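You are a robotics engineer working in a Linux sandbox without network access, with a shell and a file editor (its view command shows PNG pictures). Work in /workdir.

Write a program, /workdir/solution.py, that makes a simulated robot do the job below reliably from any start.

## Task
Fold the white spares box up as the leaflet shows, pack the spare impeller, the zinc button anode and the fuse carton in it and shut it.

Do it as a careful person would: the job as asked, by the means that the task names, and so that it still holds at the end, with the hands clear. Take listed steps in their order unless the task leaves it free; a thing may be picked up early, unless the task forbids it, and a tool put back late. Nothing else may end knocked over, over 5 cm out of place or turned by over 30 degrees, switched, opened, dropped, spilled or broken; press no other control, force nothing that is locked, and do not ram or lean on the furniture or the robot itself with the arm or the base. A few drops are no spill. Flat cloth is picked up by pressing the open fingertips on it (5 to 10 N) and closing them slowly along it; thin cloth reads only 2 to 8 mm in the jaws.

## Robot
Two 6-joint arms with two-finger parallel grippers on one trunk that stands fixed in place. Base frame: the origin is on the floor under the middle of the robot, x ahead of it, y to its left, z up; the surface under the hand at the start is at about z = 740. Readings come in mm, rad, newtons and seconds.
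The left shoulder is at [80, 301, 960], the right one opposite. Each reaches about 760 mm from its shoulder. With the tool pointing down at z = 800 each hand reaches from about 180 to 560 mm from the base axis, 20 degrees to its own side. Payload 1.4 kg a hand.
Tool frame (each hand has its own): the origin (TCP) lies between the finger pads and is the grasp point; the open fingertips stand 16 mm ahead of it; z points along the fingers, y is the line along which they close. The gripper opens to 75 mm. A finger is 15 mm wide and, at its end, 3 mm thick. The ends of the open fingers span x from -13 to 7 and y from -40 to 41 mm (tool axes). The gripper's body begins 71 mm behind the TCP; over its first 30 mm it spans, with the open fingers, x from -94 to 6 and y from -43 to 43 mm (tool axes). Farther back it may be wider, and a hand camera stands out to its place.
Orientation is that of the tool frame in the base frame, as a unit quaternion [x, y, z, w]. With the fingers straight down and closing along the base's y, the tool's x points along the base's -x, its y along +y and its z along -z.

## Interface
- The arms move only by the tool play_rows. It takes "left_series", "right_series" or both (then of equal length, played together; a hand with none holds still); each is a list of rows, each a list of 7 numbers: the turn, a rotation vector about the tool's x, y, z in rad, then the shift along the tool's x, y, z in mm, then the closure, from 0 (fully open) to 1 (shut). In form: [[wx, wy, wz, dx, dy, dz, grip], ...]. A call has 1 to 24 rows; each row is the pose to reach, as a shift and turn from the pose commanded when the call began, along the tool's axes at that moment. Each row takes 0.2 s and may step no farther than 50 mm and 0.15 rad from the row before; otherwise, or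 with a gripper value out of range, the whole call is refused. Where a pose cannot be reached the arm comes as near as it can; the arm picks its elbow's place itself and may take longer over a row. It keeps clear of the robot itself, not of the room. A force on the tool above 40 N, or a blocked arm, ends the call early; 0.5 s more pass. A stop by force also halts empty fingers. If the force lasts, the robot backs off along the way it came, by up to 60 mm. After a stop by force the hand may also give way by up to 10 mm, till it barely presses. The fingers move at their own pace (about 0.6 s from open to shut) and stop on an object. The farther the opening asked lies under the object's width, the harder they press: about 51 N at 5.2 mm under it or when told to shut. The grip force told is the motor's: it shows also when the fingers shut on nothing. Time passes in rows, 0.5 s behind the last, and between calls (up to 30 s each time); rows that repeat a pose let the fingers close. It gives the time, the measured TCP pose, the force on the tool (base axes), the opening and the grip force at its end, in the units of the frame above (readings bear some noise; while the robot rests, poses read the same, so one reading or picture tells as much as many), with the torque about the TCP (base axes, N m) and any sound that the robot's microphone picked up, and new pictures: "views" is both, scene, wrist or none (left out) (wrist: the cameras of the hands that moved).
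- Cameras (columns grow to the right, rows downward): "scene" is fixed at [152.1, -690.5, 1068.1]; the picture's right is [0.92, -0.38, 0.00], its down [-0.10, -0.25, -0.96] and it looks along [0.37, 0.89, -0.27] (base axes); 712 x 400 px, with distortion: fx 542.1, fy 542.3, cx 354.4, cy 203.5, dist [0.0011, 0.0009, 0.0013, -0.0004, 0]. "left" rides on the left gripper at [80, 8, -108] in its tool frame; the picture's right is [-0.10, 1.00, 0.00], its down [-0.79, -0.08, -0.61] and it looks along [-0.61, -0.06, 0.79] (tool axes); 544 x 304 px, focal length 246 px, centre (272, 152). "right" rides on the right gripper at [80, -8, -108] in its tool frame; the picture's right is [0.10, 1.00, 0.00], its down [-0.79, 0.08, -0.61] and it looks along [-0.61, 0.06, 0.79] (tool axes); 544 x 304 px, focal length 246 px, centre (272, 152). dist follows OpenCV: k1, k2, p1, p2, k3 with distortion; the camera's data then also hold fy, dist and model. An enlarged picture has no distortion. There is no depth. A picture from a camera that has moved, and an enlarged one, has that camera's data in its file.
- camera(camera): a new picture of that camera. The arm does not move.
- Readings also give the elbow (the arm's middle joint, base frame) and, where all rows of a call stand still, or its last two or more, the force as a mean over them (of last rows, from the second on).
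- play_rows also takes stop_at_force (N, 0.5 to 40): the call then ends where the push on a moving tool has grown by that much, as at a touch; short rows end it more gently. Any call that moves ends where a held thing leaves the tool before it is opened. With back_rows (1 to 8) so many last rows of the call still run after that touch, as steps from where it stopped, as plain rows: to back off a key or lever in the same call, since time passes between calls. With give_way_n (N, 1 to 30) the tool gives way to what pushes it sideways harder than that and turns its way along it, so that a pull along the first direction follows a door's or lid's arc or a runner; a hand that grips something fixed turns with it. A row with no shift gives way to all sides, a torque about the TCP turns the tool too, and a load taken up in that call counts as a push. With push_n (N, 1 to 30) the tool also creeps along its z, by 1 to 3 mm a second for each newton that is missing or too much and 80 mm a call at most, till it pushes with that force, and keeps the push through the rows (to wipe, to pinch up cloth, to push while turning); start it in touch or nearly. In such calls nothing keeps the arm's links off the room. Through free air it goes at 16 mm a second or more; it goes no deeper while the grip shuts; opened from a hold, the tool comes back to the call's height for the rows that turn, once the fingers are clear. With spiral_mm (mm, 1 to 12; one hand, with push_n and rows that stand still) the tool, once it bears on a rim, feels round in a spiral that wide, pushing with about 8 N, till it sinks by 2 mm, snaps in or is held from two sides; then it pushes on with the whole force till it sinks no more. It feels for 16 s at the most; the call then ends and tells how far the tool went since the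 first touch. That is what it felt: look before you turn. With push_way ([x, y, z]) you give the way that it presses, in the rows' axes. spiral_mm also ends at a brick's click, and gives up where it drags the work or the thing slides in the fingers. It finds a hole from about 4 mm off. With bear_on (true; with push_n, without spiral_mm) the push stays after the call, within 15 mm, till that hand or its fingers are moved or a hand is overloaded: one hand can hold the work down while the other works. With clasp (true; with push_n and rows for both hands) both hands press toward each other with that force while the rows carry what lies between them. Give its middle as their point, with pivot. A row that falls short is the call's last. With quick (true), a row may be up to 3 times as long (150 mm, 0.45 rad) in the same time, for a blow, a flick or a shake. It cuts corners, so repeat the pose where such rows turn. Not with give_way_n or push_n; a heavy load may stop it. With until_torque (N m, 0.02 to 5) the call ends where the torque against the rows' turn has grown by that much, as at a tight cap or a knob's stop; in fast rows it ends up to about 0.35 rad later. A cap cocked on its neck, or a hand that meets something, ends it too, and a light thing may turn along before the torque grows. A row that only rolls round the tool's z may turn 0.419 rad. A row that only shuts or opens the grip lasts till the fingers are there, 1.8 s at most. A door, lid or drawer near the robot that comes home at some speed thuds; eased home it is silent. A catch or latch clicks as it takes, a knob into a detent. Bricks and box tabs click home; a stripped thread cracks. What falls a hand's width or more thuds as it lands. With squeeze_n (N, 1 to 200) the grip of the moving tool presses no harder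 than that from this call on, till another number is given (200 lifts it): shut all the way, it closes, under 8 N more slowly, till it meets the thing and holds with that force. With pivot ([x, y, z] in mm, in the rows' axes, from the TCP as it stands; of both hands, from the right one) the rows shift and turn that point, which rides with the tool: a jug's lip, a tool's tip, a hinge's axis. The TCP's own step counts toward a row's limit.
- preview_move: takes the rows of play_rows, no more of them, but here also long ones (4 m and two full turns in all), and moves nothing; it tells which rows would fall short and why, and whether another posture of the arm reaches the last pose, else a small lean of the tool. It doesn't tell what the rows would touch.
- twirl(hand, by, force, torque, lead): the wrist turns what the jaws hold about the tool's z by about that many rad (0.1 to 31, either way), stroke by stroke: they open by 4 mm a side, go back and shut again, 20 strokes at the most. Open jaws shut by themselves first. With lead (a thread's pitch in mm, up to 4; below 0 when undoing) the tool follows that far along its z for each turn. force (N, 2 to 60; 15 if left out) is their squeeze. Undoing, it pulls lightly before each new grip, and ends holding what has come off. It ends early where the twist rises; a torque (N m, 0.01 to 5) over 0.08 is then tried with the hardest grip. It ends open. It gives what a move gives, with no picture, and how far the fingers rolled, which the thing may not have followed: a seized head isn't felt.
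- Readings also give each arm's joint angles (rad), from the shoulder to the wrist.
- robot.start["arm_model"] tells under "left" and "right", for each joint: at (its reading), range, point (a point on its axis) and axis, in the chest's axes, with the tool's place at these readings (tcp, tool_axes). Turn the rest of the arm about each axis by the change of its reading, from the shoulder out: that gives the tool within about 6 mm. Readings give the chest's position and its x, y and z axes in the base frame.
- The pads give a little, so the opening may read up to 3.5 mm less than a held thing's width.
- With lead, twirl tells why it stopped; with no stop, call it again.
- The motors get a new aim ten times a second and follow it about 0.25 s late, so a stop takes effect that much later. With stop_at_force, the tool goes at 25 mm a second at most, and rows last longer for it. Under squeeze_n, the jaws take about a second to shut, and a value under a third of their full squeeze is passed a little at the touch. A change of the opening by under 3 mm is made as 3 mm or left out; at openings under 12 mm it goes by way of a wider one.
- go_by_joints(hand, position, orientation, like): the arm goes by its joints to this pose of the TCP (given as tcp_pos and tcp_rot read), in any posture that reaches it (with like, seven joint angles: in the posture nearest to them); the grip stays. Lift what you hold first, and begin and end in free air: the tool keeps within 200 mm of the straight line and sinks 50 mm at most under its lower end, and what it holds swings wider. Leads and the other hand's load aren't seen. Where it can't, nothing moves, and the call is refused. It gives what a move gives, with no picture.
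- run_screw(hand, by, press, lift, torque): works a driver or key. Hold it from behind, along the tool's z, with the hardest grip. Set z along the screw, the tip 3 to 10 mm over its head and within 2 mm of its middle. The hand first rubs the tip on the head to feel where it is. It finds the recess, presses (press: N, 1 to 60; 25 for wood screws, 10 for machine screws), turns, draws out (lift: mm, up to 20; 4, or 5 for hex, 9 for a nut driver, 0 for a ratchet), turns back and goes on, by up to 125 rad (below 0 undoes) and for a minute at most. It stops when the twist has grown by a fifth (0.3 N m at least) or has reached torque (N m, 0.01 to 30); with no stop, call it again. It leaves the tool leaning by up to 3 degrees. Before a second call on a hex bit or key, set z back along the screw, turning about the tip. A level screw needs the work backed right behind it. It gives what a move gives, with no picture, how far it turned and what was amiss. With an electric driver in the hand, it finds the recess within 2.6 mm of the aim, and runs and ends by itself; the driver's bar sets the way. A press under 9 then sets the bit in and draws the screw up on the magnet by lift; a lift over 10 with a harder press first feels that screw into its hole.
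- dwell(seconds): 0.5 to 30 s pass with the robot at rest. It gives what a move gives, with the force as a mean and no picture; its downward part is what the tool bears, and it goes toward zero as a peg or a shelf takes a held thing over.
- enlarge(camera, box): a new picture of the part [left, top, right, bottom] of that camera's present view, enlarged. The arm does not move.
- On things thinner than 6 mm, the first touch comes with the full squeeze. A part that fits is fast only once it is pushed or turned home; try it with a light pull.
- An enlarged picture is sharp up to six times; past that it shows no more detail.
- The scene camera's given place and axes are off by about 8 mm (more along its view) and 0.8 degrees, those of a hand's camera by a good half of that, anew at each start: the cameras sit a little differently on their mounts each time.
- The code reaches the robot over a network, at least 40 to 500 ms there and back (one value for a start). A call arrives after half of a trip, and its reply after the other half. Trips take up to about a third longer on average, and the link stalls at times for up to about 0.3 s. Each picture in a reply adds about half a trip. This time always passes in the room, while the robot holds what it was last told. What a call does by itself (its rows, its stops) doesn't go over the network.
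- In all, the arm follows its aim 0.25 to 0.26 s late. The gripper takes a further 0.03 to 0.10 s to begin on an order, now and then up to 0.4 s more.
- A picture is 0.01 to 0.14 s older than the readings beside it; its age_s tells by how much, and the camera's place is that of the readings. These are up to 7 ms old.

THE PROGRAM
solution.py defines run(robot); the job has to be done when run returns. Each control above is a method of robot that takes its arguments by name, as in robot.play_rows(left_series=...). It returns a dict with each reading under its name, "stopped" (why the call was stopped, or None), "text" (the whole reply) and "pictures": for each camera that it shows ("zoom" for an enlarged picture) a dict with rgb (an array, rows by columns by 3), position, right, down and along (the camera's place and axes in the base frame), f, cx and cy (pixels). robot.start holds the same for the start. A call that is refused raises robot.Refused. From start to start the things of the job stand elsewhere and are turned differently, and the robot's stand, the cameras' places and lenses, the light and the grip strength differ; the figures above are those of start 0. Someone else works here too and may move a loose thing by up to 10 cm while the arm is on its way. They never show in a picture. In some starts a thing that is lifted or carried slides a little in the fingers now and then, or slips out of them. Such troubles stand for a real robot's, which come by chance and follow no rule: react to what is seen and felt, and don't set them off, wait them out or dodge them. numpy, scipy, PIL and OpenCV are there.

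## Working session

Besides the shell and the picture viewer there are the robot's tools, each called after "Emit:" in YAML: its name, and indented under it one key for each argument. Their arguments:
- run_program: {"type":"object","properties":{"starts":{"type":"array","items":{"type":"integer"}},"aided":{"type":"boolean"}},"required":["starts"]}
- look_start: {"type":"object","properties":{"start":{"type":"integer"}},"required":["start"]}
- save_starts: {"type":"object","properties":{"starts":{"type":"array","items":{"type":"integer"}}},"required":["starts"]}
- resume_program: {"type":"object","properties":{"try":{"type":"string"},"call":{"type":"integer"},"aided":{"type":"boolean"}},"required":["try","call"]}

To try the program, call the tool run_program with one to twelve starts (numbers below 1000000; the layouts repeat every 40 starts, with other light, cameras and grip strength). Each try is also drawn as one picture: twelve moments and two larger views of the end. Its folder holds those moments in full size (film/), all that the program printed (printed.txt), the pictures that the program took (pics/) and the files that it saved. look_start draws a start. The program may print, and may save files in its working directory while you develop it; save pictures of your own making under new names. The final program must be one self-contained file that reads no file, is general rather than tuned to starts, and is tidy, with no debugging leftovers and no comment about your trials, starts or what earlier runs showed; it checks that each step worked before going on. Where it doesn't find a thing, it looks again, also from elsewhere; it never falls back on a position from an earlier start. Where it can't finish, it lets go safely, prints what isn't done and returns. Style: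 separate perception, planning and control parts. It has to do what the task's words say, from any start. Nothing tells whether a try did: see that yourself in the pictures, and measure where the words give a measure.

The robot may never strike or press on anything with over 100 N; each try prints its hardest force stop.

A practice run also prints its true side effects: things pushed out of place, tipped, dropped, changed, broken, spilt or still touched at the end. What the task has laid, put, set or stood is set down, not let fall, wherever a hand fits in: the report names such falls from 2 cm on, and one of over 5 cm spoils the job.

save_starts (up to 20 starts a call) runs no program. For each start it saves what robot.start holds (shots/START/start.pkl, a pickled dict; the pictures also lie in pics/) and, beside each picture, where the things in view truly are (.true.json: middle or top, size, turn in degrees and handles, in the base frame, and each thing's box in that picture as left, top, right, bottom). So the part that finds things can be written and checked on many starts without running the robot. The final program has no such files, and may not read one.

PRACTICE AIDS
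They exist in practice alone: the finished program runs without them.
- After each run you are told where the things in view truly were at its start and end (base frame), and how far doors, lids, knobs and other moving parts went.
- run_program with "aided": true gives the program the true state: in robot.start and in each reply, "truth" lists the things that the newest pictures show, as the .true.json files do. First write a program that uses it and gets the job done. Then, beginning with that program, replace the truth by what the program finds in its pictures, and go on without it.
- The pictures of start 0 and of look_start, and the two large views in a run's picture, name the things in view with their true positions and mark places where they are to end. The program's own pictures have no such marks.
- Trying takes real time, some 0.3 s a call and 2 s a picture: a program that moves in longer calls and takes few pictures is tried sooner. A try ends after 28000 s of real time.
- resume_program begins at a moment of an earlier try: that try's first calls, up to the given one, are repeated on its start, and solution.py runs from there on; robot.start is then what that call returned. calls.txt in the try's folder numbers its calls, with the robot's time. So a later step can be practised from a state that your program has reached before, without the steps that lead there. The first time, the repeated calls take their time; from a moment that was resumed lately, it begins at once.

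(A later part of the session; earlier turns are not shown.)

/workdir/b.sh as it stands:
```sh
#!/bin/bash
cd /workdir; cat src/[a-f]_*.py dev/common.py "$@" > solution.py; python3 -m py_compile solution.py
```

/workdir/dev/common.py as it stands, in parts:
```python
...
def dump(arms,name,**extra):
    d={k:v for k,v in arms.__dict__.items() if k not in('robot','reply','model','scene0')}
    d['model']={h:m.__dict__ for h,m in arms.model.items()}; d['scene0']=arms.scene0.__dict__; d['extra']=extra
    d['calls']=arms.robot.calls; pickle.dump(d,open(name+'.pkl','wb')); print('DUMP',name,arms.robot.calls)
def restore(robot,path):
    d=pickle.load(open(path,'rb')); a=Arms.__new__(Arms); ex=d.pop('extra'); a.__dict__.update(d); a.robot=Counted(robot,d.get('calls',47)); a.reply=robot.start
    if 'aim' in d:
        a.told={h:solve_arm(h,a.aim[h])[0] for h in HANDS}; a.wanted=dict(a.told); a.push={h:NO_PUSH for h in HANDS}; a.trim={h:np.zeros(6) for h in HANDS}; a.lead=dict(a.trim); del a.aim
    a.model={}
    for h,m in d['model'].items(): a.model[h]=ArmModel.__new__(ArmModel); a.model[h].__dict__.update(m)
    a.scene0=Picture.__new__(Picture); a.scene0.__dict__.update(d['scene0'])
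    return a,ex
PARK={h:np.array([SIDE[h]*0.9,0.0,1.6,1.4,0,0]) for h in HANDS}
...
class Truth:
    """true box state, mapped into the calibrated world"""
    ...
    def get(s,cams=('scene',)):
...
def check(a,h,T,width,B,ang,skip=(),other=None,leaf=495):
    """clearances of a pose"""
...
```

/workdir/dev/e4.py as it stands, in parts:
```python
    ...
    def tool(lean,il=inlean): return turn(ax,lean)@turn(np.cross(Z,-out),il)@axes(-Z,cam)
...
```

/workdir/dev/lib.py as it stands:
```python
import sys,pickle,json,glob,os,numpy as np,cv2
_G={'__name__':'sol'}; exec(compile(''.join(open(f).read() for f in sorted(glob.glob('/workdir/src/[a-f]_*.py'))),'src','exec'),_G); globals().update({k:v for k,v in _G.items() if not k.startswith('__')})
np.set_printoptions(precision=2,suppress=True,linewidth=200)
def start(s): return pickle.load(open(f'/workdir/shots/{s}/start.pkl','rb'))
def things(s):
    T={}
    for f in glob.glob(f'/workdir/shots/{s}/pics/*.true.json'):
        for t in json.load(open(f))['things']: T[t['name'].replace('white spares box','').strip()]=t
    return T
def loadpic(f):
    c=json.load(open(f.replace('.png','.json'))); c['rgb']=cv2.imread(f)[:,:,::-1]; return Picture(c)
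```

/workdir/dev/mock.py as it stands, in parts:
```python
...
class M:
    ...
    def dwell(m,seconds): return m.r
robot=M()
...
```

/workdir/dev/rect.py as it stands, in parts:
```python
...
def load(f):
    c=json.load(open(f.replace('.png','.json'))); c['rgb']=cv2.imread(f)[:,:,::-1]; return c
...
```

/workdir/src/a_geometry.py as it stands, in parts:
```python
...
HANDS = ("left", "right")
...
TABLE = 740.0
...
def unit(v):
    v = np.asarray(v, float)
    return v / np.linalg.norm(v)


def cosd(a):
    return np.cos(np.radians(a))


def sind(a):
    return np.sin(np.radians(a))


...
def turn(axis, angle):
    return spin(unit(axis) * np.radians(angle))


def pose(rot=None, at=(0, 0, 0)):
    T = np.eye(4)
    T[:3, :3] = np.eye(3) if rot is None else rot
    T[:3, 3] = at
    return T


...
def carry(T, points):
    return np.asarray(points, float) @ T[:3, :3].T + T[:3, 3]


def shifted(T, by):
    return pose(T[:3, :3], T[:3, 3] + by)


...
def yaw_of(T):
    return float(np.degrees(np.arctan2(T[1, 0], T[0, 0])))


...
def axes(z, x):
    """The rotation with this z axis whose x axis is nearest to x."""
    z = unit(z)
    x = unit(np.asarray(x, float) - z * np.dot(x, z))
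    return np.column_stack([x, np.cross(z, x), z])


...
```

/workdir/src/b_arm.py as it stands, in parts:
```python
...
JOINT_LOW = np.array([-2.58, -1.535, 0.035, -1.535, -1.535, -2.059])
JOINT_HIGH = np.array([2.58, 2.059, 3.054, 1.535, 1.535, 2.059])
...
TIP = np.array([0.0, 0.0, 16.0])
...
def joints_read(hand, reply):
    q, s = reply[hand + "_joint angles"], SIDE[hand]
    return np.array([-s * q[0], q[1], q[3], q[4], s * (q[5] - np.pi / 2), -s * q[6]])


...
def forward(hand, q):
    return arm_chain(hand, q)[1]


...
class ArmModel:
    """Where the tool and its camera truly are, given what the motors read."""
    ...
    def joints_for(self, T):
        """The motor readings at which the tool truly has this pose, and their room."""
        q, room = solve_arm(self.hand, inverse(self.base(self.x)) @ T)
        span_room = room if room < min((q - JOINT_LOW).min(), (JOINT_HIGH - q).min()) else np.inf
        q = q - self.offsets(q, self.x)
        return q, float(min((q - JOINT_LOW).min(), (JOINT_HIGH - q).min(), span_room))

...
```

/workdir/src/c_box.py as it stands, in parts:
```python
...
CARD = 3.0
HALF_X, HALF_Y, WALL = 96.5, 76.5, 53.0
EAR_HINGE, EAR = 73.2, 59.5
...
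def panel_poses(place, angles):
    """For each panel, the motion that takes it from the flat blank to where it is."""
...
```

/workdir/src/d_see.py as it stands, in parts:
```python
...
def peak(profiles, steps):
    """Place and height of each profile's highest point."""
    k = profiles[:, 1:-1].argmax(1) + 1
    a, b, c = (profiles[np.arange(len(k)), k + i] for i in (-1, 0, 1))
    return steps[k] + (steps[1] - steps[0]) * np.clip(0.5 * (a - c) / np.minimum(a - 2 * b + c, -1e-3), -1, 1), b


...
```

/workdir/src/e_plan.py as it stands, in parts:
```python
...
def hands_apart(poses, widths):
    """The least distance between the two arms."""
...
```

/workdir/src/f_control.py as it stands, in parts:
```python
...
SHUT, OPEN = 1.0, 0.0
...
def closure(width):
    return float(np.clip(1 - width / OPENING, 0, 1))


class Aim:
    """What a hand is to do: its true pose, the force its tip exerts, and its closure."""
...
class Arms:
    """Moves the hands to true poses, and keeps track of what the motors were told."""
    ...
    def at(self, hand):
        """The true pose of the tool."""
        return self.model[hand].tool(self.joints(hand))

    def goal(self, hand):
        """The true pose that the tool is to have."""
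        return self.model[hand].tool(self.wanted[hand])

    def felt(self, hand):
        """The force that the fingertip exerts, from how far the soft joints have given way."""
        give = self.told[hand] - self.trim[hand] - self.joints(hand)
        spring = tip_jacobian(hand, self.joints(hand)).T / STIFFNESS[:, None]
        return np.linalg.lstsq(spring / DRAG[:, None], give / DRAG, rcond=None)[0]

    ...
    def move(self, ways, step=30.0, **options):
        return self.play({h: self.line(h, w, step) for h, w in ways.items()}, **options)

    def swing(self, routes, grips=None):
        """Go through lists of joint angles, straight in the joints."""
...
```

```bash
cd /workdir
cat > src/g_job.py <<'E'
# =============================================================================
# The job
# =============================================================================

KEEP = 0.6  # the part of its deepest fold that a crease keeps once it has been held
HOLD_TIME = 14.0


def pinch_pose(panel, point, prefer, camera, depth=6.0):
    """The tool pose that has this point of a panel between the pads, pointing as nearly as it can along prefer."""
    normal = panel[:3, 2]
    z = unit(prefer - normal * (prefer @ normal))
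    x = np.cross(normal, z)
    return placed(axes(z, x * np.sign(x @ camera)), (0, 0, depth), carry(panel, [*point, CARD / 2]))


def placed(rot, tool_point, at):
    return pose(rot, at - rot @ np.asarray(tool_point, float))


def backed(T, by):
    return shifted(T, -by * T[:3, 2])


def ends(sign):
    return "+" if sign > 0 else "-"


class Job:
    def __init__(self, arms, place, angles=None):
        self.arms, self.angles = arms, dict(angles or {})
        self.touching = ()
        self.set_place(place)

    def set_place(self, place):
        """u points away from the robot across the box, v from the lid to the front wall."""
        self.place, self.far = place, int(np.sign(place[0, 0]))
        self.u, self.v = self.far * place[:3, 0], -place[:3, 1]
        self.front_hand, self.lid_hand = HANDS if self.v[1] > 0 else HANDS[::-1]

    def spot(self, u, v, z):
        return self.place[:3, 3] + u * self.u + v * self.v + z * Z

    def tilt(self, camera, lean_u=0.0, lean_v=0.0):
        """A tool pointing down with its camera to that side, its top then leant along u and v."""
        return turn(np.cross(Z, self.v), lean_v) @ turn(np.cross(Z, self.u), lean_u) @ axes(-Z, camera)

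    def panel(self, name, **changes):
        return panel_poses(self.place, {**self.angles, **changes})[name]

    def reach(self, hand, T, grip, height=95.0):
        """Rise, go over and come down to a pose in free air."""
        arms, here = self.arms, self.arms.goal(hand)
        level = TABLE + height + 16
        if here[2, 3] < level:
            arms.move({hand: [shifted(here, (level - here[2, 3]) * Z)]}, 20)
        over = shifted(T, max(0.0, level - T[2, 3]) * Z)
        arms.swing({hand: [arms.model[hand].joints_for(over)[0]]}, {hand: grip})
        arms.move({hand: [T]}, 20)

    def park(self, hand):
        here = self.arms.goal(hand)
        self.arms.move({hand: [shifted(here, max(0.0, TABLE + 120 - here[2, 3]) * Z)]}, 20)
        self.arms.swing({hand: [PARK[hand]]})

    def hold_floor(self, hand, v=40.0, force=18.0):
        own = 1 if hand == self.front_hand else -1
        T = placed(self.tilt(own * self.v, 0, 35 * own), (6, 0, 16), self.spot(0, own * v, CARD))
        self.reach(hand, shifted(T, 8 * Z), SHUT)
        self.touching = ("floor",)
        self.arms.move({hand: [T, Aim(T, -force * Z)]}, 5)

    def let_go_floor(self, hand):
        T = self.arms.goal(hand)
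        self.arms.move({hand: [T, shifted(T, 10 * Z)]}, 8)

    def raise_side(self, sign, top=145.0):
        arms, hand = self.arms, self.front_hand
        side, ear = "side" + ends(sign), "front ear" + ends(sign)
        self.touching = (side, ear)
        out, v, width = sign * self.place[:3, 0], self.v, 40.0
        inward = -20 if sign == self.far else 20
        camera = -self.u
        first = self.tilt(camera, inward, 8)
        pad = (6 * np.sign(-first[2, 0]), width / 2 * np.sign(first[:, 1] @ v), 16)

        def at_edge(r, angle, lean):
            hinge = carry(self.place, (sign * 124, -EAR_HINGE, 0))
            return placed(self.tilt(camera, inward, lean), pad, hinge + r * (cosd(angle) * v + sind(angle) * Z))

        start = at_edge(EAR + 9, 0, 8)
        self.reach(hand, shifted(start, 10 * Z), closure(width))
        arms.move({hand: [shifted(start, 3 * Z), Aim(start, -2 * Z), Aim(at_edge(EAR, 0, 8), -2 * Z - v),
                          Aim(at_edge(EAR - 2, 0, 8), -2 * Z - 4 * v)]}, 5)
        arms.move({hand: [Aim(at_edge(EAR - 3, k, 8 - k / 2), -4 * (cosd(k) * v + sind(k) * Z)
                              + min(0.05 * k, 1) * (cosd(k) * Z - sind(k) * v)) for k in range(4, 33, 4)]}, 4)
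        arms.move({hand: [at_edge(EAR, 32, -8), at_edge(EAR + 14, 28, 0), at_edge(EAR + 14, 10, 25)]}, 8)
        arms.move({hand: [shifted(at_edge(r, 0, 30), 1.5 * Z) for r in (EAR + 12, EAR - 5)]
                   + [at_edge(r, k, 30) for r, k in ((52, 5), (50, 15), (47, 28), (43, 45), (40, 60))]}, 5)

        def held(angle, bend, torque=0.0):
            lean = np.interp(angle, [0, 90], [20, 12])
            prefer = unit(-Z + np.tan(np.radians(lean)) * out - np.interp(angle, [90, 140], [0.3, 0.6]) * v)
            T = pinch_pose(self.panel(ear, **{side: angle, ear: bend}), (sign * 128, -119), prefer,
                           unit(camera + np.interp(bend, [0, 60], [1, 0]) * sign * self.far * v))
            arm = carry(T, (0, 0, 6)) - carry(self.place, (sign * HALF_X, 0, CARD / 2))
            arm -= v * (arm @ v)
            return Aim(T, torque * np.cross(sign * v, arm) / (arm @ arm))

        T = held(0, 60).T
        arms.move({hand: [Aim(T, grip=closure(12)), Aim(T, grip=SHUT), T, T]}, 8, squeeze_n=20)
        self.note("pinched", hand)
        arms.move({hand: [held(k, 60, min(260, 13 * k)) for k in range(10, 81, 10)]}, 8)
        arms.move({hand: [held(85, k, 180) for k in (45, 30, 15, 0, -5)]}, 8)
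        self.note("straight", hand)
        arms.move({hand: [held(k, np.interp(k, [120, 145], [-3, -12]), 200) for k in np.linspace(95, top, 6)]}, 8)
        arms.robot.dwell(seconds=HOLD_TIME)
        self.note("over", hand)
        rest = KEEP * top
        arms.move({hand: [held(k, -2) for k in np.linspace(top - 10, rest, 5)]}, 10)
        T = held(rest, 0).T
        arms.move({hand: [Aim(T, grip=closure(22)), T, backed(T, 45)]}, 12)
        self.angles.update({side: rest, ear: 0})

    def fold_ear(self, end, sign, top=140.0):
        arms, hand = self.arms, self.front_hand if end == "front" else self.lid_hand
        side, ear = "side" + ends(sign), f"{end} ear{ends(sign)}"
        self.touching = (ear,)
        along = -1 if end == "front" else 1
        point = (sign * 136, along * (EAR_HINGE + 42))

        def held(angle):
            P = self.panel(ear, **{ear: angle})
            x = P[:3, 1] * along * (1 if sign == self.far else -1)
            return placed(axes(-sign * P[:3, 0], x), (0, 0, 6), carry(P, [*point, CARD / 2]))

        begin = self.angles.get(ear, 0)
        T = held(begin)
        self.reach(hand, backed(T, 35), closure(24))
        arms.move({hand: [T, Aim(T, grip=SHUT), T, T]}, 12, squeeze_n=25)
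        self.note("pinched", hand)
        arms.move({hand: [held(k) for k in np.linspace(begin, top, 15)[1:]]}, 10)
        arms.robot.dwell(seconds=HOLD_TIME)
        self.note("over", hand)
        rest = KEEP * top
        T = held(rest)
        arms.move({hand: [held(k) for k in np.linspace(top, rest, 6)[1:]] + [Aim(T, grip=closure(20)), T, backed(T, 40)]}, 10)
        self.angles[ear] = rest

E
cat >> dev/common.py <<'E'
MOCK=os.getcwd().startswith('/tmp/mock')
JOB=[None]; WARN={}
def _look(self,cams=('scene',)):
    if MOCK: return
    t=self.t; t.ang=dict(self.angles); t.get(cams); self.angles=dict(t.ang); self.set_place(t.B)
def _note(self,m,h=None):
    if MOCK: return
    keep=dict(self.angles); t=self.t; t.get((h,) if h else ('scene',))
    e=''
    if h:
        a=self.arms; M=np.column_stack([self.u,self.v,Z]); p=carry(a.at(h),TIP)
        e=f"{h[0]} {(p-self.place[:3,3])@M} e{(p-carry(a.goal(h),TIP))@M} F{a.felt(h)@M} w{a.width(h):.1f}"
    print(' ',m,e,f"[{t.B[0,3]:.0f} {t.B[1,3]:.0f} {yaw_of(t.B):.1f} t{t.T.get('',{}).get('tilt')}]",' '.join(f"{k.replace(' ear','E').replace('front','f').replace('back','b')}={v:.0f}" for k,v in sorted(t.ang.items()) if k in t.fresh and abs(v-keep.get(k,0))>1.5))
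Job.look=_look; Job.note=_note
_play2=Arms.play
def _checked(self,series,**o):
    j=JOB[0]
    if j is not None and MOCK:
        for h,rows in series.items():
            g='left' if h=='right' else 'right'
            for i,(q,push,grip) in enumerate(rows):
                if i%2 and i<len(rows)-1: continue
                oth=self.model[g].tool(series[g][min(i,len(series[g])-1)][0]) if g in series else self.goal(g)
                c=check(self,h,self.model[h].tool(q),75*(1-grip),j.place,j.angles,(),oth,LEAF[0])
                c['room']=min(c['room'],100*(q-JOINT_LOW).min(),100*(JOINT_HIGH-q).min())
                for k,v in c.items():
                    if k not in j.touching and v<6 and v<WARN.get(k,(1e9,))[0]: WARN[k]=(round(float(v)),h[0],self.robot.calls+1)
    r=_play2(self,series,**o)
    for l in self.reply['text'].split('\n'):
        if re.search('sound|heard|click|thud',l): print('  SOUND',l[:150])
    return r
import re
LEAF=[540]
Arms.play=_checked
def step(j,name,f,*a,save=False,**k):
    WARN.clear(); c0=j.arms.robot.calls; f(*a,**k); j.look(('scene',))
    print(name,a,f"calls {c0}-{j.arms.robot.calls}",dict(WARN) if MOCK else j.t)
    if save: dump(j.arms,save,B=j.place,W=j.t.W,ang=j.angles)
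def resume(robot,path):
    a,ex=restore(robot,path); j=Job(a,ex['B'],ex.get('ang')); j.t=Truth(a,ex['B'],ex.get('W'),ex.get('ang')); JOB[0]=j; return j
E
sed -i 's/cat src\/\[a-f\]_\*.py/cat src\/[a-z]_*.py/' b.sh; sed -i "s/\[a-f\]_/[a-z]_/" dev/lib.py
cat > dev/e6.py <<'E'
def run(robot):
    j=resume(robot,'/workdir/runs/007_start35/cal.pkl'); F,L=j.front_hand,j.lid_hand
    step(j,'hold',j.hold_floor,L)
    step(j,'side',j.raise_side,j.far)
    step(j,'side',j.raise_side,-j.far,save='sides')
    step(j,'ear',j.fold_ear,'front',j.far)
    step(j,'ear',j.fold_ear,'front',-j.far,save='fears')
    j.let_go_floor(L); j.park(L)
    step(j,'hold',j.hold_floor,F)
    step(j,'ear',j.fold_ear,'back',j.far)
    step(j,'ear',j.fold_ear,'back',-j.far,save='ears')
E
./b.sh dev/e6.py && python3 dev/mock.py 35 2>&1 | cut -c1-220
```

```text
hold ('right',) calls 48-52 {}
side (-1,) calls 52-65 {}
side (1,) calls 65-79 {'table': (-3, 'l', 78)}
DUMP sides 79
ear ('front', -1) calls 79-88 {'hands': (-7, 'l', 88)}
ear ('front', 1) calls 88-96 {'room': (3, 'l', 92), 'hands': (-12, 'l', 96)}
DUMP fears 96
hold ('left',) calls 100-104 {}
ear ('back', -1) calls 104-112 {'hands': (-8, 'r', 109)}
ear ('back', 1) calls 112-120 {'room': (-34, 'r', 114), 'hands': (-13, 'r', 117)}
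DUMP ears 120
```

```bash
cd /workdir/dev && cat > t.py <<'E'
from lib import *
d=pickle.load(open('/workdir/runs/007_start35/cal.pkl','rb')); M={}
for h,m in d['model'].items(): M[h]=ArmModel.__new__(ArmModel); M[h].__dict__.update(m)
for l in pickle.load(open('/workdir/runs/016_start35/log.pkl','rb'))[-13:]:
    r=l['reply']; w={h:r[h+'_grip_width'] for h in HANDS}
    print(l['call'],'true %.0f'%hands_apart({h:M[h].tool(joints_read(h,r)) for h in HANDS},w),'read %.0f'%hands_apart({h:forward(h,joints_read(h,r)) for h in HANDS},w),'told %.0f'%hands_apart({h:forward(h,l['told'][h]) for h in HANDS},w),'reach' in r['text'],r['left_wrist_force'],r['right_wrist_force'])
E
python3 t.py; grep -n "9[1-5]" ../runs/016_start35/calls.txt | cut -c1-200 | head -5
```

```text
79 true 5 read 6 told 33 False [3.4, -2.5, -0.7] [-3.3, -0.6, 16.0]
80 true 9 read 13 told 17 False [5.0, -2.5, 2.3] [-3.0, -1.8, 16.4]
81 true 6 read 8 told 6 False [5.5, 0.8, 0.5] [-3.0, -2.7, 18.0]
83 true 9 read 6 told 4 False [9.5, -2.4, -2.2] [-3.1, -2.0, 18.9]
85 true 7 read 2 told 9 False [8.6, -1.1, -1.3] [-3.2, -0.9, 16.5]
87 true 4 read 3 told 9 False [8.7, -0.1, -0.9] [-4.7, -1.4, 19.2]
89 true 5 read 3 told 7 False [11.1, -1.8, -1.6] [-5.8, -3.1, 18.6]
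91 true 5 read 2 told 7 False [14.2, -0.9, -1.7] [-6.3, -3.3, 18.5]
93 true 4 read 2 told 5 False [12.7, 0.7, -0.2] [-4.9, -3.3, 18.3]
95 true 4 read 2 told 13 True [12.6, 1.4, 0.1] [-5.0, -2.2, 18.6]
97 true 4 read 2 told 13 True [11.9, 1.1, 0.3] [-5.4, -3.4, 17.8]
99 true 4 read 2 told 13 True [12.6, 0.1, -0.7] [-5.7, -1.9, 18.7]
101 true 4 read 2 told 13 True [12.7, 1.1, -0.3] [-5.0, -3.4, 18.5]
43:43 91.7 s play_rows
44:44 91.9 s camera
45:45 95.7 s play_rows
46:46 95.9 s camera
91:91 154.0 s play_rows
```

```bash
cd /workdir && ls . src dev runs && wc -l src/* dev/*.py
```

```text
.:
__pycache__
b.sh
dev
geo.py
mont.py
pics
runs
shots
solution.py
src
start0
tab.py

dev:
cal.py
common.py
e1.py
e2.py
e3.py
e4.py
e5.py
e6.py
fit0.py
kin0.py
kin1.py
lib.py
lib0.py
mock.py
prof.py
rect.py
stiff.py
t.py
t2.py
top.py

runs:
003_start0
004_start14
005_start0
006_start15
006_start2
007_start35
008_start35
009_start35
010_start35
011_start35
012_start35
013_start35
014_start35
015_start35
016_start35
017_start35
018_start35
019_start35

src:
a_geometry.py
b_arm.py
c_box.py
d_see.py
e_plan.py
f_control.py
g_job.py
  108 src/a_geometry.py
  132 src/b_arm.py
   89 src/c_box.py
  176 src/d_see.py
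   72 src/e_plan.py
  149 src/f_control.py
  149 src/g_job.py
   43 dev/cal.py
  154 dev/common.py
   44 dev/e1.py
   22 dev/e2.py
   30 dev/e3.py
   35 dev/e4.py
   22 dev/e5.py
   11 dev/e6.py
   63 dev/fit0.py
   23 dev/kin0.py
   15 dev/kin1.py
   11 dev/lib.py
   57 dev/lib0.py
   38 dev/mock.py
   15 dev/prof.py
   29 dev/rect.py
   15 dev/stiff.py
    6 dev/t.py
    9 dev/t2.py
   13 dev/top.py
 1530 total
```

```bash
cd /workdir && cat src/a_geometry.py src/b_arm.py src/c_box.py src/e_plan.py
```

```text
"""Fold the white spares box, pack the three spares in it and shut it."""
import cv2
import numpy as np
from scipy.optimize import least_squares
from scipy.spatial.distance import cdist
from scipy.spatial.transform import Rotation

# =============================================================================
# Geometry (mm and degrees; a pose is a 4 x 4 matrix)
# =============================================================================

HANDS = ("left", "right")
SIDE = {"left": 1, "right": -1}
TABLE = 740.0
X, Y, Z = np.eye(3)


class Trouble(Exception):
    """A step did not work and cannot be put right."""


def unit(v):
    v = np.asarray(v, float)
    return v / np.linalg.norm(v)


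def cosd(a):
    return np.cos(np.radians(a))


def sind(a):
    return np.sin(np.radians(a))


def wrap(a):
    return (a + 180.0) % 360.0 - 180.0


def spin(rotvec):
    return cv2.Rodrigues(np.asarray(rotvec, float))[0]


def spin_of(rot):
    return Rotation.from_matrix(rot).as_rotvec()


def turn(axis, angle):
    return spin(unit(axis) * np.radians(angle))


def pose(rot=None, at=(0, 0, 0)):
    T = np.eye(4)
    T[:3, :3] = np.eye(3) if rot is None else rot
    T[:3, 3] = at
    return T


def inverse(T):
    return pose(T[:3, :3].T, -T[:3, :3].T @ T[:3, 3])


def carry(T, points):
    return np.asarray(points, float) @ T[:3, :3].T + T[:3, 3]


def shifted(T, by):
    return pose(T[:3, :3], T[:3, 3] + by)


def about(point, rot):
    """The motion that turns by rot about the point."""
    point = np.asarray(point, float)
    return pose(rot, point - rot @ point)


def nudge(x):
    """The small motion given by a shift and a rotation vector."""
    return pose(spin(x[3:6]), x[:3])


def on_table(x, y, yaw):
    return pose(turn(Z, yaw), (x, y, TABLE))


def yaw_of(T):
    return float(np.degrees(np.arctan2(T[1, 0], T[0, 0])))


def blend(A, B, s):
    rot = A[:3, :3] @ spin(s * spin_of(A[:3, :3].T @ B[:3, :3]))
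    return pose(rot, A[:3, 3] + s * (B[:3, 3] - A[:3, 3]))


def gap(A, B):
    """Distance and angle between two poses."""
    angle = np.linalg.norm(spin_of(A[:3, :3].T @ B[:3, :3]))
    return float(np.linalg.norm(A[:3, 3] - B[:3, 3])), float(np.degrees(angle))


def axes(z, x):
    """The rotation with this z axis whose x axis is nearest to x."""
    z = unit(z)
    x = unit(np.asarray(x, float) - z * np.dot(x, z))
    return np.column_stack([x, np.cross(z, x), z])


DOWN = axes(-Z, -X)

# =============================================================================
# Model of an arm
# =============================================================================

# Joints as used here: azimuth, shoulder, elbow, wrist pitch, wrist yaw, roll.
JOINT_LOW = np.array([-2.58, -1.535, 0.035, -1.535, -1.535, -2.059])
JOINT_HIGH = np.array([2.58, 2.059, 3.054, 1.535, 1.535, 2.059])
UPPER_ARM, FOREARM, FOREARM_BEND = 264.0, 252.24, 0.2402
WRIST, HAND_LENGTH, HAND_OFFSET = 74.0, 166.3, 44.0
OPENING = 75.0
TIP = np.array([0.0, 0.0, 16.0])
STIFFNESS = np.array([80.0, 80.0, 80.0, 10.0, 10.0, 10.0]) * 1000.0  # N mm / rad


def arm_base(hand):
    return np.array([60.0, 300.0 * SIDE[hand], 960.0])


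def joints_read(hand, reply):
    q, s = reply[hand + "_joint angles"], SIDE[hand]
    return np.array([-s * q[0], q[1], q[3], q[4], s * (q[5] - np.pi / 2), -s * q[6]])


def arm_chain(hand, q):
    """Shoulder, elbow, wrist pitch and wrist yaw points, and the tool's pose."""
    out = np.array([np.cos(q[0]), np.sin(q[0]), 0.0])
    left = np.array([-out[1], out[0], 0.0])
    fore, pitch = q[1] + q[2] - FOREARM_BEND, q[1] + q[2] + q[3] - np.pi / 2
    shoulder = arm_base(hand) + 20.0 * out
    elbow = shoulder + UPPER_ARM * (np.sin(q[1]) * out + np.cos(q[1]) * Z)
    wrist = elbow + FOREARM * (np.sin(fore) * out + np.cos(fore) * Z)
    ahead = np.cos(pitch) * out - np.sin(pitch) * Z
    under = -np.sin(pitch) * out - np.cos(pitch) * Z
    z = np.cos(q[4]) * ahead + np.sin(q[4]) * left
    beside = np.sin(q[4]) * ahead - np.cos(q[4]) * left
    x = np.cos(q[5]) * under - np.sin(q[5]) * beside
    y = -np.sin(q[5]) * under - np.cos(q[5]) * beside
    knuckle = wrist + WRIST * ahead
    tool = pose(np.column_stack([x, y, z]), knuckle + HAND_LENGTH * z + HAND_OFFSET * x)
    return np.array([shoulder, elbow, wrist, knuckle]), tool


def forward(hand, q):
    return arm_chain(hand, q)[1]


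def tip_jacobian(hand, q):
    """How far the fingertip moves for each joint's turn (mm / rad)."""
    tip = carry(forward(hand, q), TIP)
    return np.column_stack([(carry(forward(hand, q + 1e-5 * e), TIP) - tip) / 1e-5 for e in np.eye(6)])


def solve_arm(hand, T):
    """Joint angles for a tool pose, and the room left to the nearest limit (rad)."""
    x, z = T[:3, 0], T[:3, 2]
    w = T[:3, 3] - HAND_LENGTH * z - HAND_OFFSET * x - arm_base(hand)
    azimuth = np.arctan2(w[1], w[0])
    out = np.array([np.cos(azimuth), np.sin(azimuth), 0.0])
    left = np.array([-out[1], out[0], 0.0])
    yaw = np.arcsin(np.clip(z @ left, -1, 1))
    pitch = np.arctan2(-z[2], z @ out)
    r, h = np.hypot(w[0], w[1]) - 20.0 - WRIST * np.cos(pitch), w[2] + WRIST * np.sin(pitch)
    span = np.hypot(r, h)
    bend = np.arccos(np.clip((span**2 - UPPER_ARM**2 - FOREARM**2) / (2 * UPPER_ARM * FOREARM), -1, 1))
    shoulder = np.arctan2(r, h) - np.arctan2(FOREARM * np.sin(bend), UPPER_ARM + FOREARM * np.cos(bend))
    elbow = bend + FOREARM_BEND
    under = -np.sin(pitch) * out - np.cos(pitch) * Z
    beside = np.sin(yaw) * (np.cos(pitch) * out - np.sin(pitch) * Z) - np.cos(yaw) * left
    q = np.array([azimuth, shoulder, elbow, pitch - shoulder - elbow + np.pi / 2, yaw, np.arctan2(-x @ beside, x @ under)])
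    room = min((q - JOINT_LOW).min(), (JOINT_HIGH - q).min(), (UPPER_ARM + FOREARM - span) / 100.0)
    return q, float(room)


class ArmModel:
    """Where the tool and its camera truly are, given what the motors read."""

    # Joint zeros, base shift and turn, camera shift and turn, sag of three joints.
    SPREAD = np.r_[np.radians([0.3, 0.6, 0.6, 3, 3, 3]), [12.0] * 3, np.radians([0.6] * 3),
                   [4.0] * 3, np.radians([0.4] * 3), np.radians([0.6] * 3)]

    def __init__(self, hand, start):
        self.hand = hand
        self.x = np.zeros(len(self.SPREAD))
        self.mount = inverse(forward(hand, joints_read(hand, start))) @ Picture(start["pictures"][hand]).pose

    def offsets(self, q, x):
        fore = np.sin(q[1] + q[2] - FOREARM_BEND)
        hand = np.sin(q[1] + q[2] + q[3]) * np.cos(q[4])
        return x[:6] + np.r_[0, x[18:21] * [np.sin(q[1]) + 0.7 * fore + 0.3 * hand - 1.3, fore + 0.4 * hand - 1, hand], 0, 0]

    def base(self, x):
        foot = arm_base(self.hand)
        return shifted(about(foot, spin(x[9:12])), x[6:9])

    def tool(self, q, x=None):
        x = self.x if x is None else x
        return self.base(x) @ forward(self.hand, q + self.offsets(q, x))

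    def camera_mount(self, x=None):
        x = self.x if x is None else x
        return pose(spin(x[15:18]) @ self.mount[:3, :3], self.mount[:3, 3] + x[12:15])

    def joints_for(self, T):
        """The motor readings at which the tool truly has this pose, and their room."""
        q, room = solve_arm(self.hand, inverse(self.base(self.x)) @ T)
        span_room = room if room < min((q - JOINT_LOW).min(), (JOINT_HIGH - q).min()) else np.inf
        q = q - self.offsets(q, self.x)
        return q, float(min((q - JOINT_LOW).min(), (JOINT_HIGH - q).min(), span_room))

    def calibrate(self, sightings, fingertips=None):
        """Fit the model to (joints, camera pose, information) and to the fingertips' pixels."""
        roots = []
        for _, _, information in sightings:
            noise = np.linalg.inv(information) + np.diag(np.r_[[0.7] * 3, np.radians([0.2] * 3)] ** 2)
            roots.append(np.linalg.cholesky(np.linalg.inv(noise)).T)

        def misfit(u):
            x = u * self.SPREAD
            mount, out = self.camera_mount(x), [u]
            for (q, seen, _), root in zip(sightings, roots):
                D = inverse(seen) @ self.tool(q, x) @ mount
                out.append(root @ np.r_[D[:3, 3], cv2.Rodrigues(D[:3, :3])[0].ravel()])
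            if fingertips is not None:
                lens, pixels = fingertips
                out.append((lens.project(SEEN_TIPS, mount)[0] - pixels).ravel() / 0.4)
            return np.concatenate(out)

        fit = least_squares(misfit, self.x / self.SPREAD, loss="soft_l1", f_scale=2.5, max_nfev=12)
        self.x = fit.x * self.SPREAD
        return float(np.sqrt(np.mean(fit.fun[len(self.x):] ** 2)))


# =============================================================================
# Model of the box
# =============================================================================

# The box frame has its origin on the table under the middle of the floor; y points to the lid.
CARD = 3.0
HALF_X, HALF_Y, WALL = 96.5, 76.5, 53.0
EAR_HINGE, EAR = 73.2, 59.5
WING_HINGE, WING = 92.1, 44.6
LID, FLAP, WALL_TOP, INNER = 143.1, 44.0, 6.7, 51.7


def symmetric(half):
    return half + [(-x, y) for x, y in half[::-1]]


def mirrored(outline, sx, sy=1):
    outline = [(sx * x, sy * y) for x, y in outline]
    return outline if sx * sy > 0 else outline[::-1]


def make_panels():
    """name: (parent, point of the crease, its axis, outline anticlockwise), all in the flat blank."""
    panels = {
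        "floor": (None, None, None, symmetric([(96.5, -76.5), (96.5, 76.5)])),
        "front": ("floor", (0, -76.5), -X, symmetric([(97.8, -129.5), (97.8, -84), (96.5, -76.5)])),
        "top": ("front", (0, -129.5), -X, symmetric([(93.2, -136.2), (93.5, -129.5)])),
        "inner": ("top", (0, -136.2), -X, symmetric([(36, -188), (37.5, -191), (68.5, -191), (70, -188),
                                                    (90.5, -188), (93.2, -136.2)])),
        "back": ("floor", (0, 76.5), X, symmetric([(96.5, 76.5), (96.5, 129.6)])),
        "lid": ("back", (0, 129.6), X, symmetric([(92.3, 129.6), (92.3, 272.7)])),
        "flap": ("lid", (0, 272.7), X, symmetric([(87.2, 272.7), (75.2, 316.7)])),
    }
    side = [(96.5, -73.2), (149.3, -73.2), (149.3, 73.2), (96.5, 73.2)]
    ear = [(100, 73.2), (147.5, 73.2), (147.5, 113.2), (137.5, 133), (100, 133)]
    wing = [(92.1, 136), (99, 137.3), (110, 144), (119, 153), (128, 167), (136.7, 185), (136.7, 248), (92.1, 265.6)]
    for s, sign in ((1, "+"), (-1, "-")):
        panels["side" + sign] = ("floor", (s * HALF_X, 0), -s * Y, mirrored(side, s))
        panels["front ear" + sign] = ("side" + sign, (0, -EAR_HINGE), -X, mirrored(ear, s, -1))
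        panels["back ear" + sign] = ("side" + sign, (0, EAR_HINGE), X, mirrored(ear, s))
        panels["wing" + sign] = ("lid", (s * WING_HINGE, 0), -s * Y, mirrored(wing, s))
    return panels


PANELS = make_panels()


def panel_poses(place, angles):
    """For each panel, the motion that takes it from the flat blank to where it is."""
    poses = {"floor": place}
    for name, (parent, point, axis, _) in PANELS.items():
        if parent:
            poses[name] = poses[parent] @ about((*point, CARD / 2), turn(axis, angles.get(name, 0.0)))
    return poses


def inside(outline, points, margin=0.0):
    """Which of the points lie in the outline, grown by the margin (its convex hull)."""
    hull = cv2.convexHull(np.array(outline, np.float32))[:, 0].astype(float)
    along = np.roll(hull, -1, 0) - hull
    normal = np.column_stack([along[:, 1], -along[:, 0]]) / np.linalg.norm(along, axis=1)[:, None]
    return (points[..., :2] @ normal.T - (hull * normal).sum(1)).max(-1) < margin


def edge_samples(outline, step):
    """Points along an outline, and the outward normals there."""
    points, normals = [], []
    for a, b in zip(np.array(outline, float), np.roll(np.array(outline, float), -1, 0)):
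        length = np.linalg.norm(b - a)
        if length > 10:
            d = (b - a) / length
            for t in np.linspace(3, length - 3, max(2, int((length - 6) / step) + 1)):
                points.append([*(a + t * d), 0])
                normals.append([d[1], -d[0], 0])
    return np.array(points), np.array(normals)


def on_blank(points, margin=0.0):
    return np.any([inside(panel[3], points, margin) for panel in PANELS.values()], 0)


def make_blank_rim():
    points, normals = map(np.vstack, zip(*(edge_samples(panel[3], 4.0) for panel in PANELS.values())))
    free = ~on_blank(points + 4.5 * normals) & ~on_blank(points + 8 * normals)
    return points[free] + CARD * Z, normals[free]


BLANK_RIM = make_blank_rim()

# =============================================================================
# Planning
# =============================================================================

BEAM = (np.array([-100.0, -440.0, 795.0]), np.array([165.0, 440.0, 860.0]))


def box_surface(low, high, step):
    ticks = [np.linspace(a, b, max(2, int(np.ceil((b - a) / step)) + 1)) for a, b in zip(low, high)]
    points = np.stack(np.meshgrid(*ticks, indexing="ij"), -1).reshape(-1, 3)
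    return points[((points == low) | (points == high)).any(1)]


def make_finger():
    points = []
    for z in (16, 12, 8, 3, -3, -10, -17, -24, -32, -40, -48, -58):
        far = np.interp(-z, [-16, 0, 21, 32, 41, 47], [-6, -19, -40, -56, -75, -95])
        thick = np.interp(-z, [-16, 10, 50], [3, 6, 22.5])
        points += [(x, y, z) for x in np.linspace(far, 6.5, int((6.5 - far) / 9) + 2) for y in (0, thick)]
    return np.array(points)


FINGER = make_finger()
PALM = np.vstack([box_surface((-95, -44, -100), (7, 44, -60), 14), box_surface((-76, -32, -190), (-12, 32, -100), 22),
                  box_surface((66, -21, -129), (94, 21, -101), 14), box_surface((-12, -8, -135), (66, 8, -115), 16)])


def hand_points(width):
    """Points on the fingers and on the rest of the hand, in the tool's axes."""
    finger = FINGER + (0, width / 2, 0)
    return np.vstack([finger, finger * (1, -1, 1)]), PALM


def box_distance(points, low, high):
    d = np.maximum(low - points, points - high)
    return np.linalg.norm(np.maximum(d, 0), axis=-1) + np.minimum(d.max(-1), 0)


def hull_planes(outline):
    hull = cv2.convexHull(np.array(outline, np.float32))[:, 0].astype(float)
    along = np.roll(hull, -1, 0) - hull
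    normal = np.column_stack([along[:, 1], -along[:, 0]]) / np.linalg.norm(along, axis=1)[:, None]
    return normal, (hull * normal).sum(1)


PANEL_PLANES = {name: hull_planes(panel[3]) for name, panel in PANELS.items()}


def panel_distance(name, place, points):
    p = (points - place[:3, 3]) @ place[:3, :3]
    normal, offset = PANEL_PLANES[name]
    beside, over = (p[:, :2] @ normal.T - offset).max(1), np.abs(p[:, 2] - CARD / 2) - CARD / 2
    return np.hypot(np.maximum(beside, 0), np.maximum(over, 0)) + np.minimum(np.maximum(beside, over), 0)


def arm_balls(hand, T):
    """Centres and radii of balls that fill the arm behind the hand."""
    _, elbow, wrist, knuckle = arm_chain(hand, solve_arm(hand, T)[0])[0]
    centres = np.vstack([np.linspace(elbow, wrist, 7), np.linspace(wrist, knuckle, 3)])
    return centres, np.r_[[42.0] * 7, 48, 55, 55]


def hands_apart(poses, widths):
    """The least distance between the two arms."""
    clouds = []
    for hand in HANDS:
        points = carry(poses[hand], np.vstack(hand_points(widths[hand]))[::3])
        centres, radii = arm_balls(hand, poses[hand])
        clouds.append((np.vstack([points, centres]), np.r_[np.zeros(len(points)), radii]))
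    (a, ra), (b, rb) = clouds
    return float((cdist(a, b) - ra[:, None] - rb).min())
```

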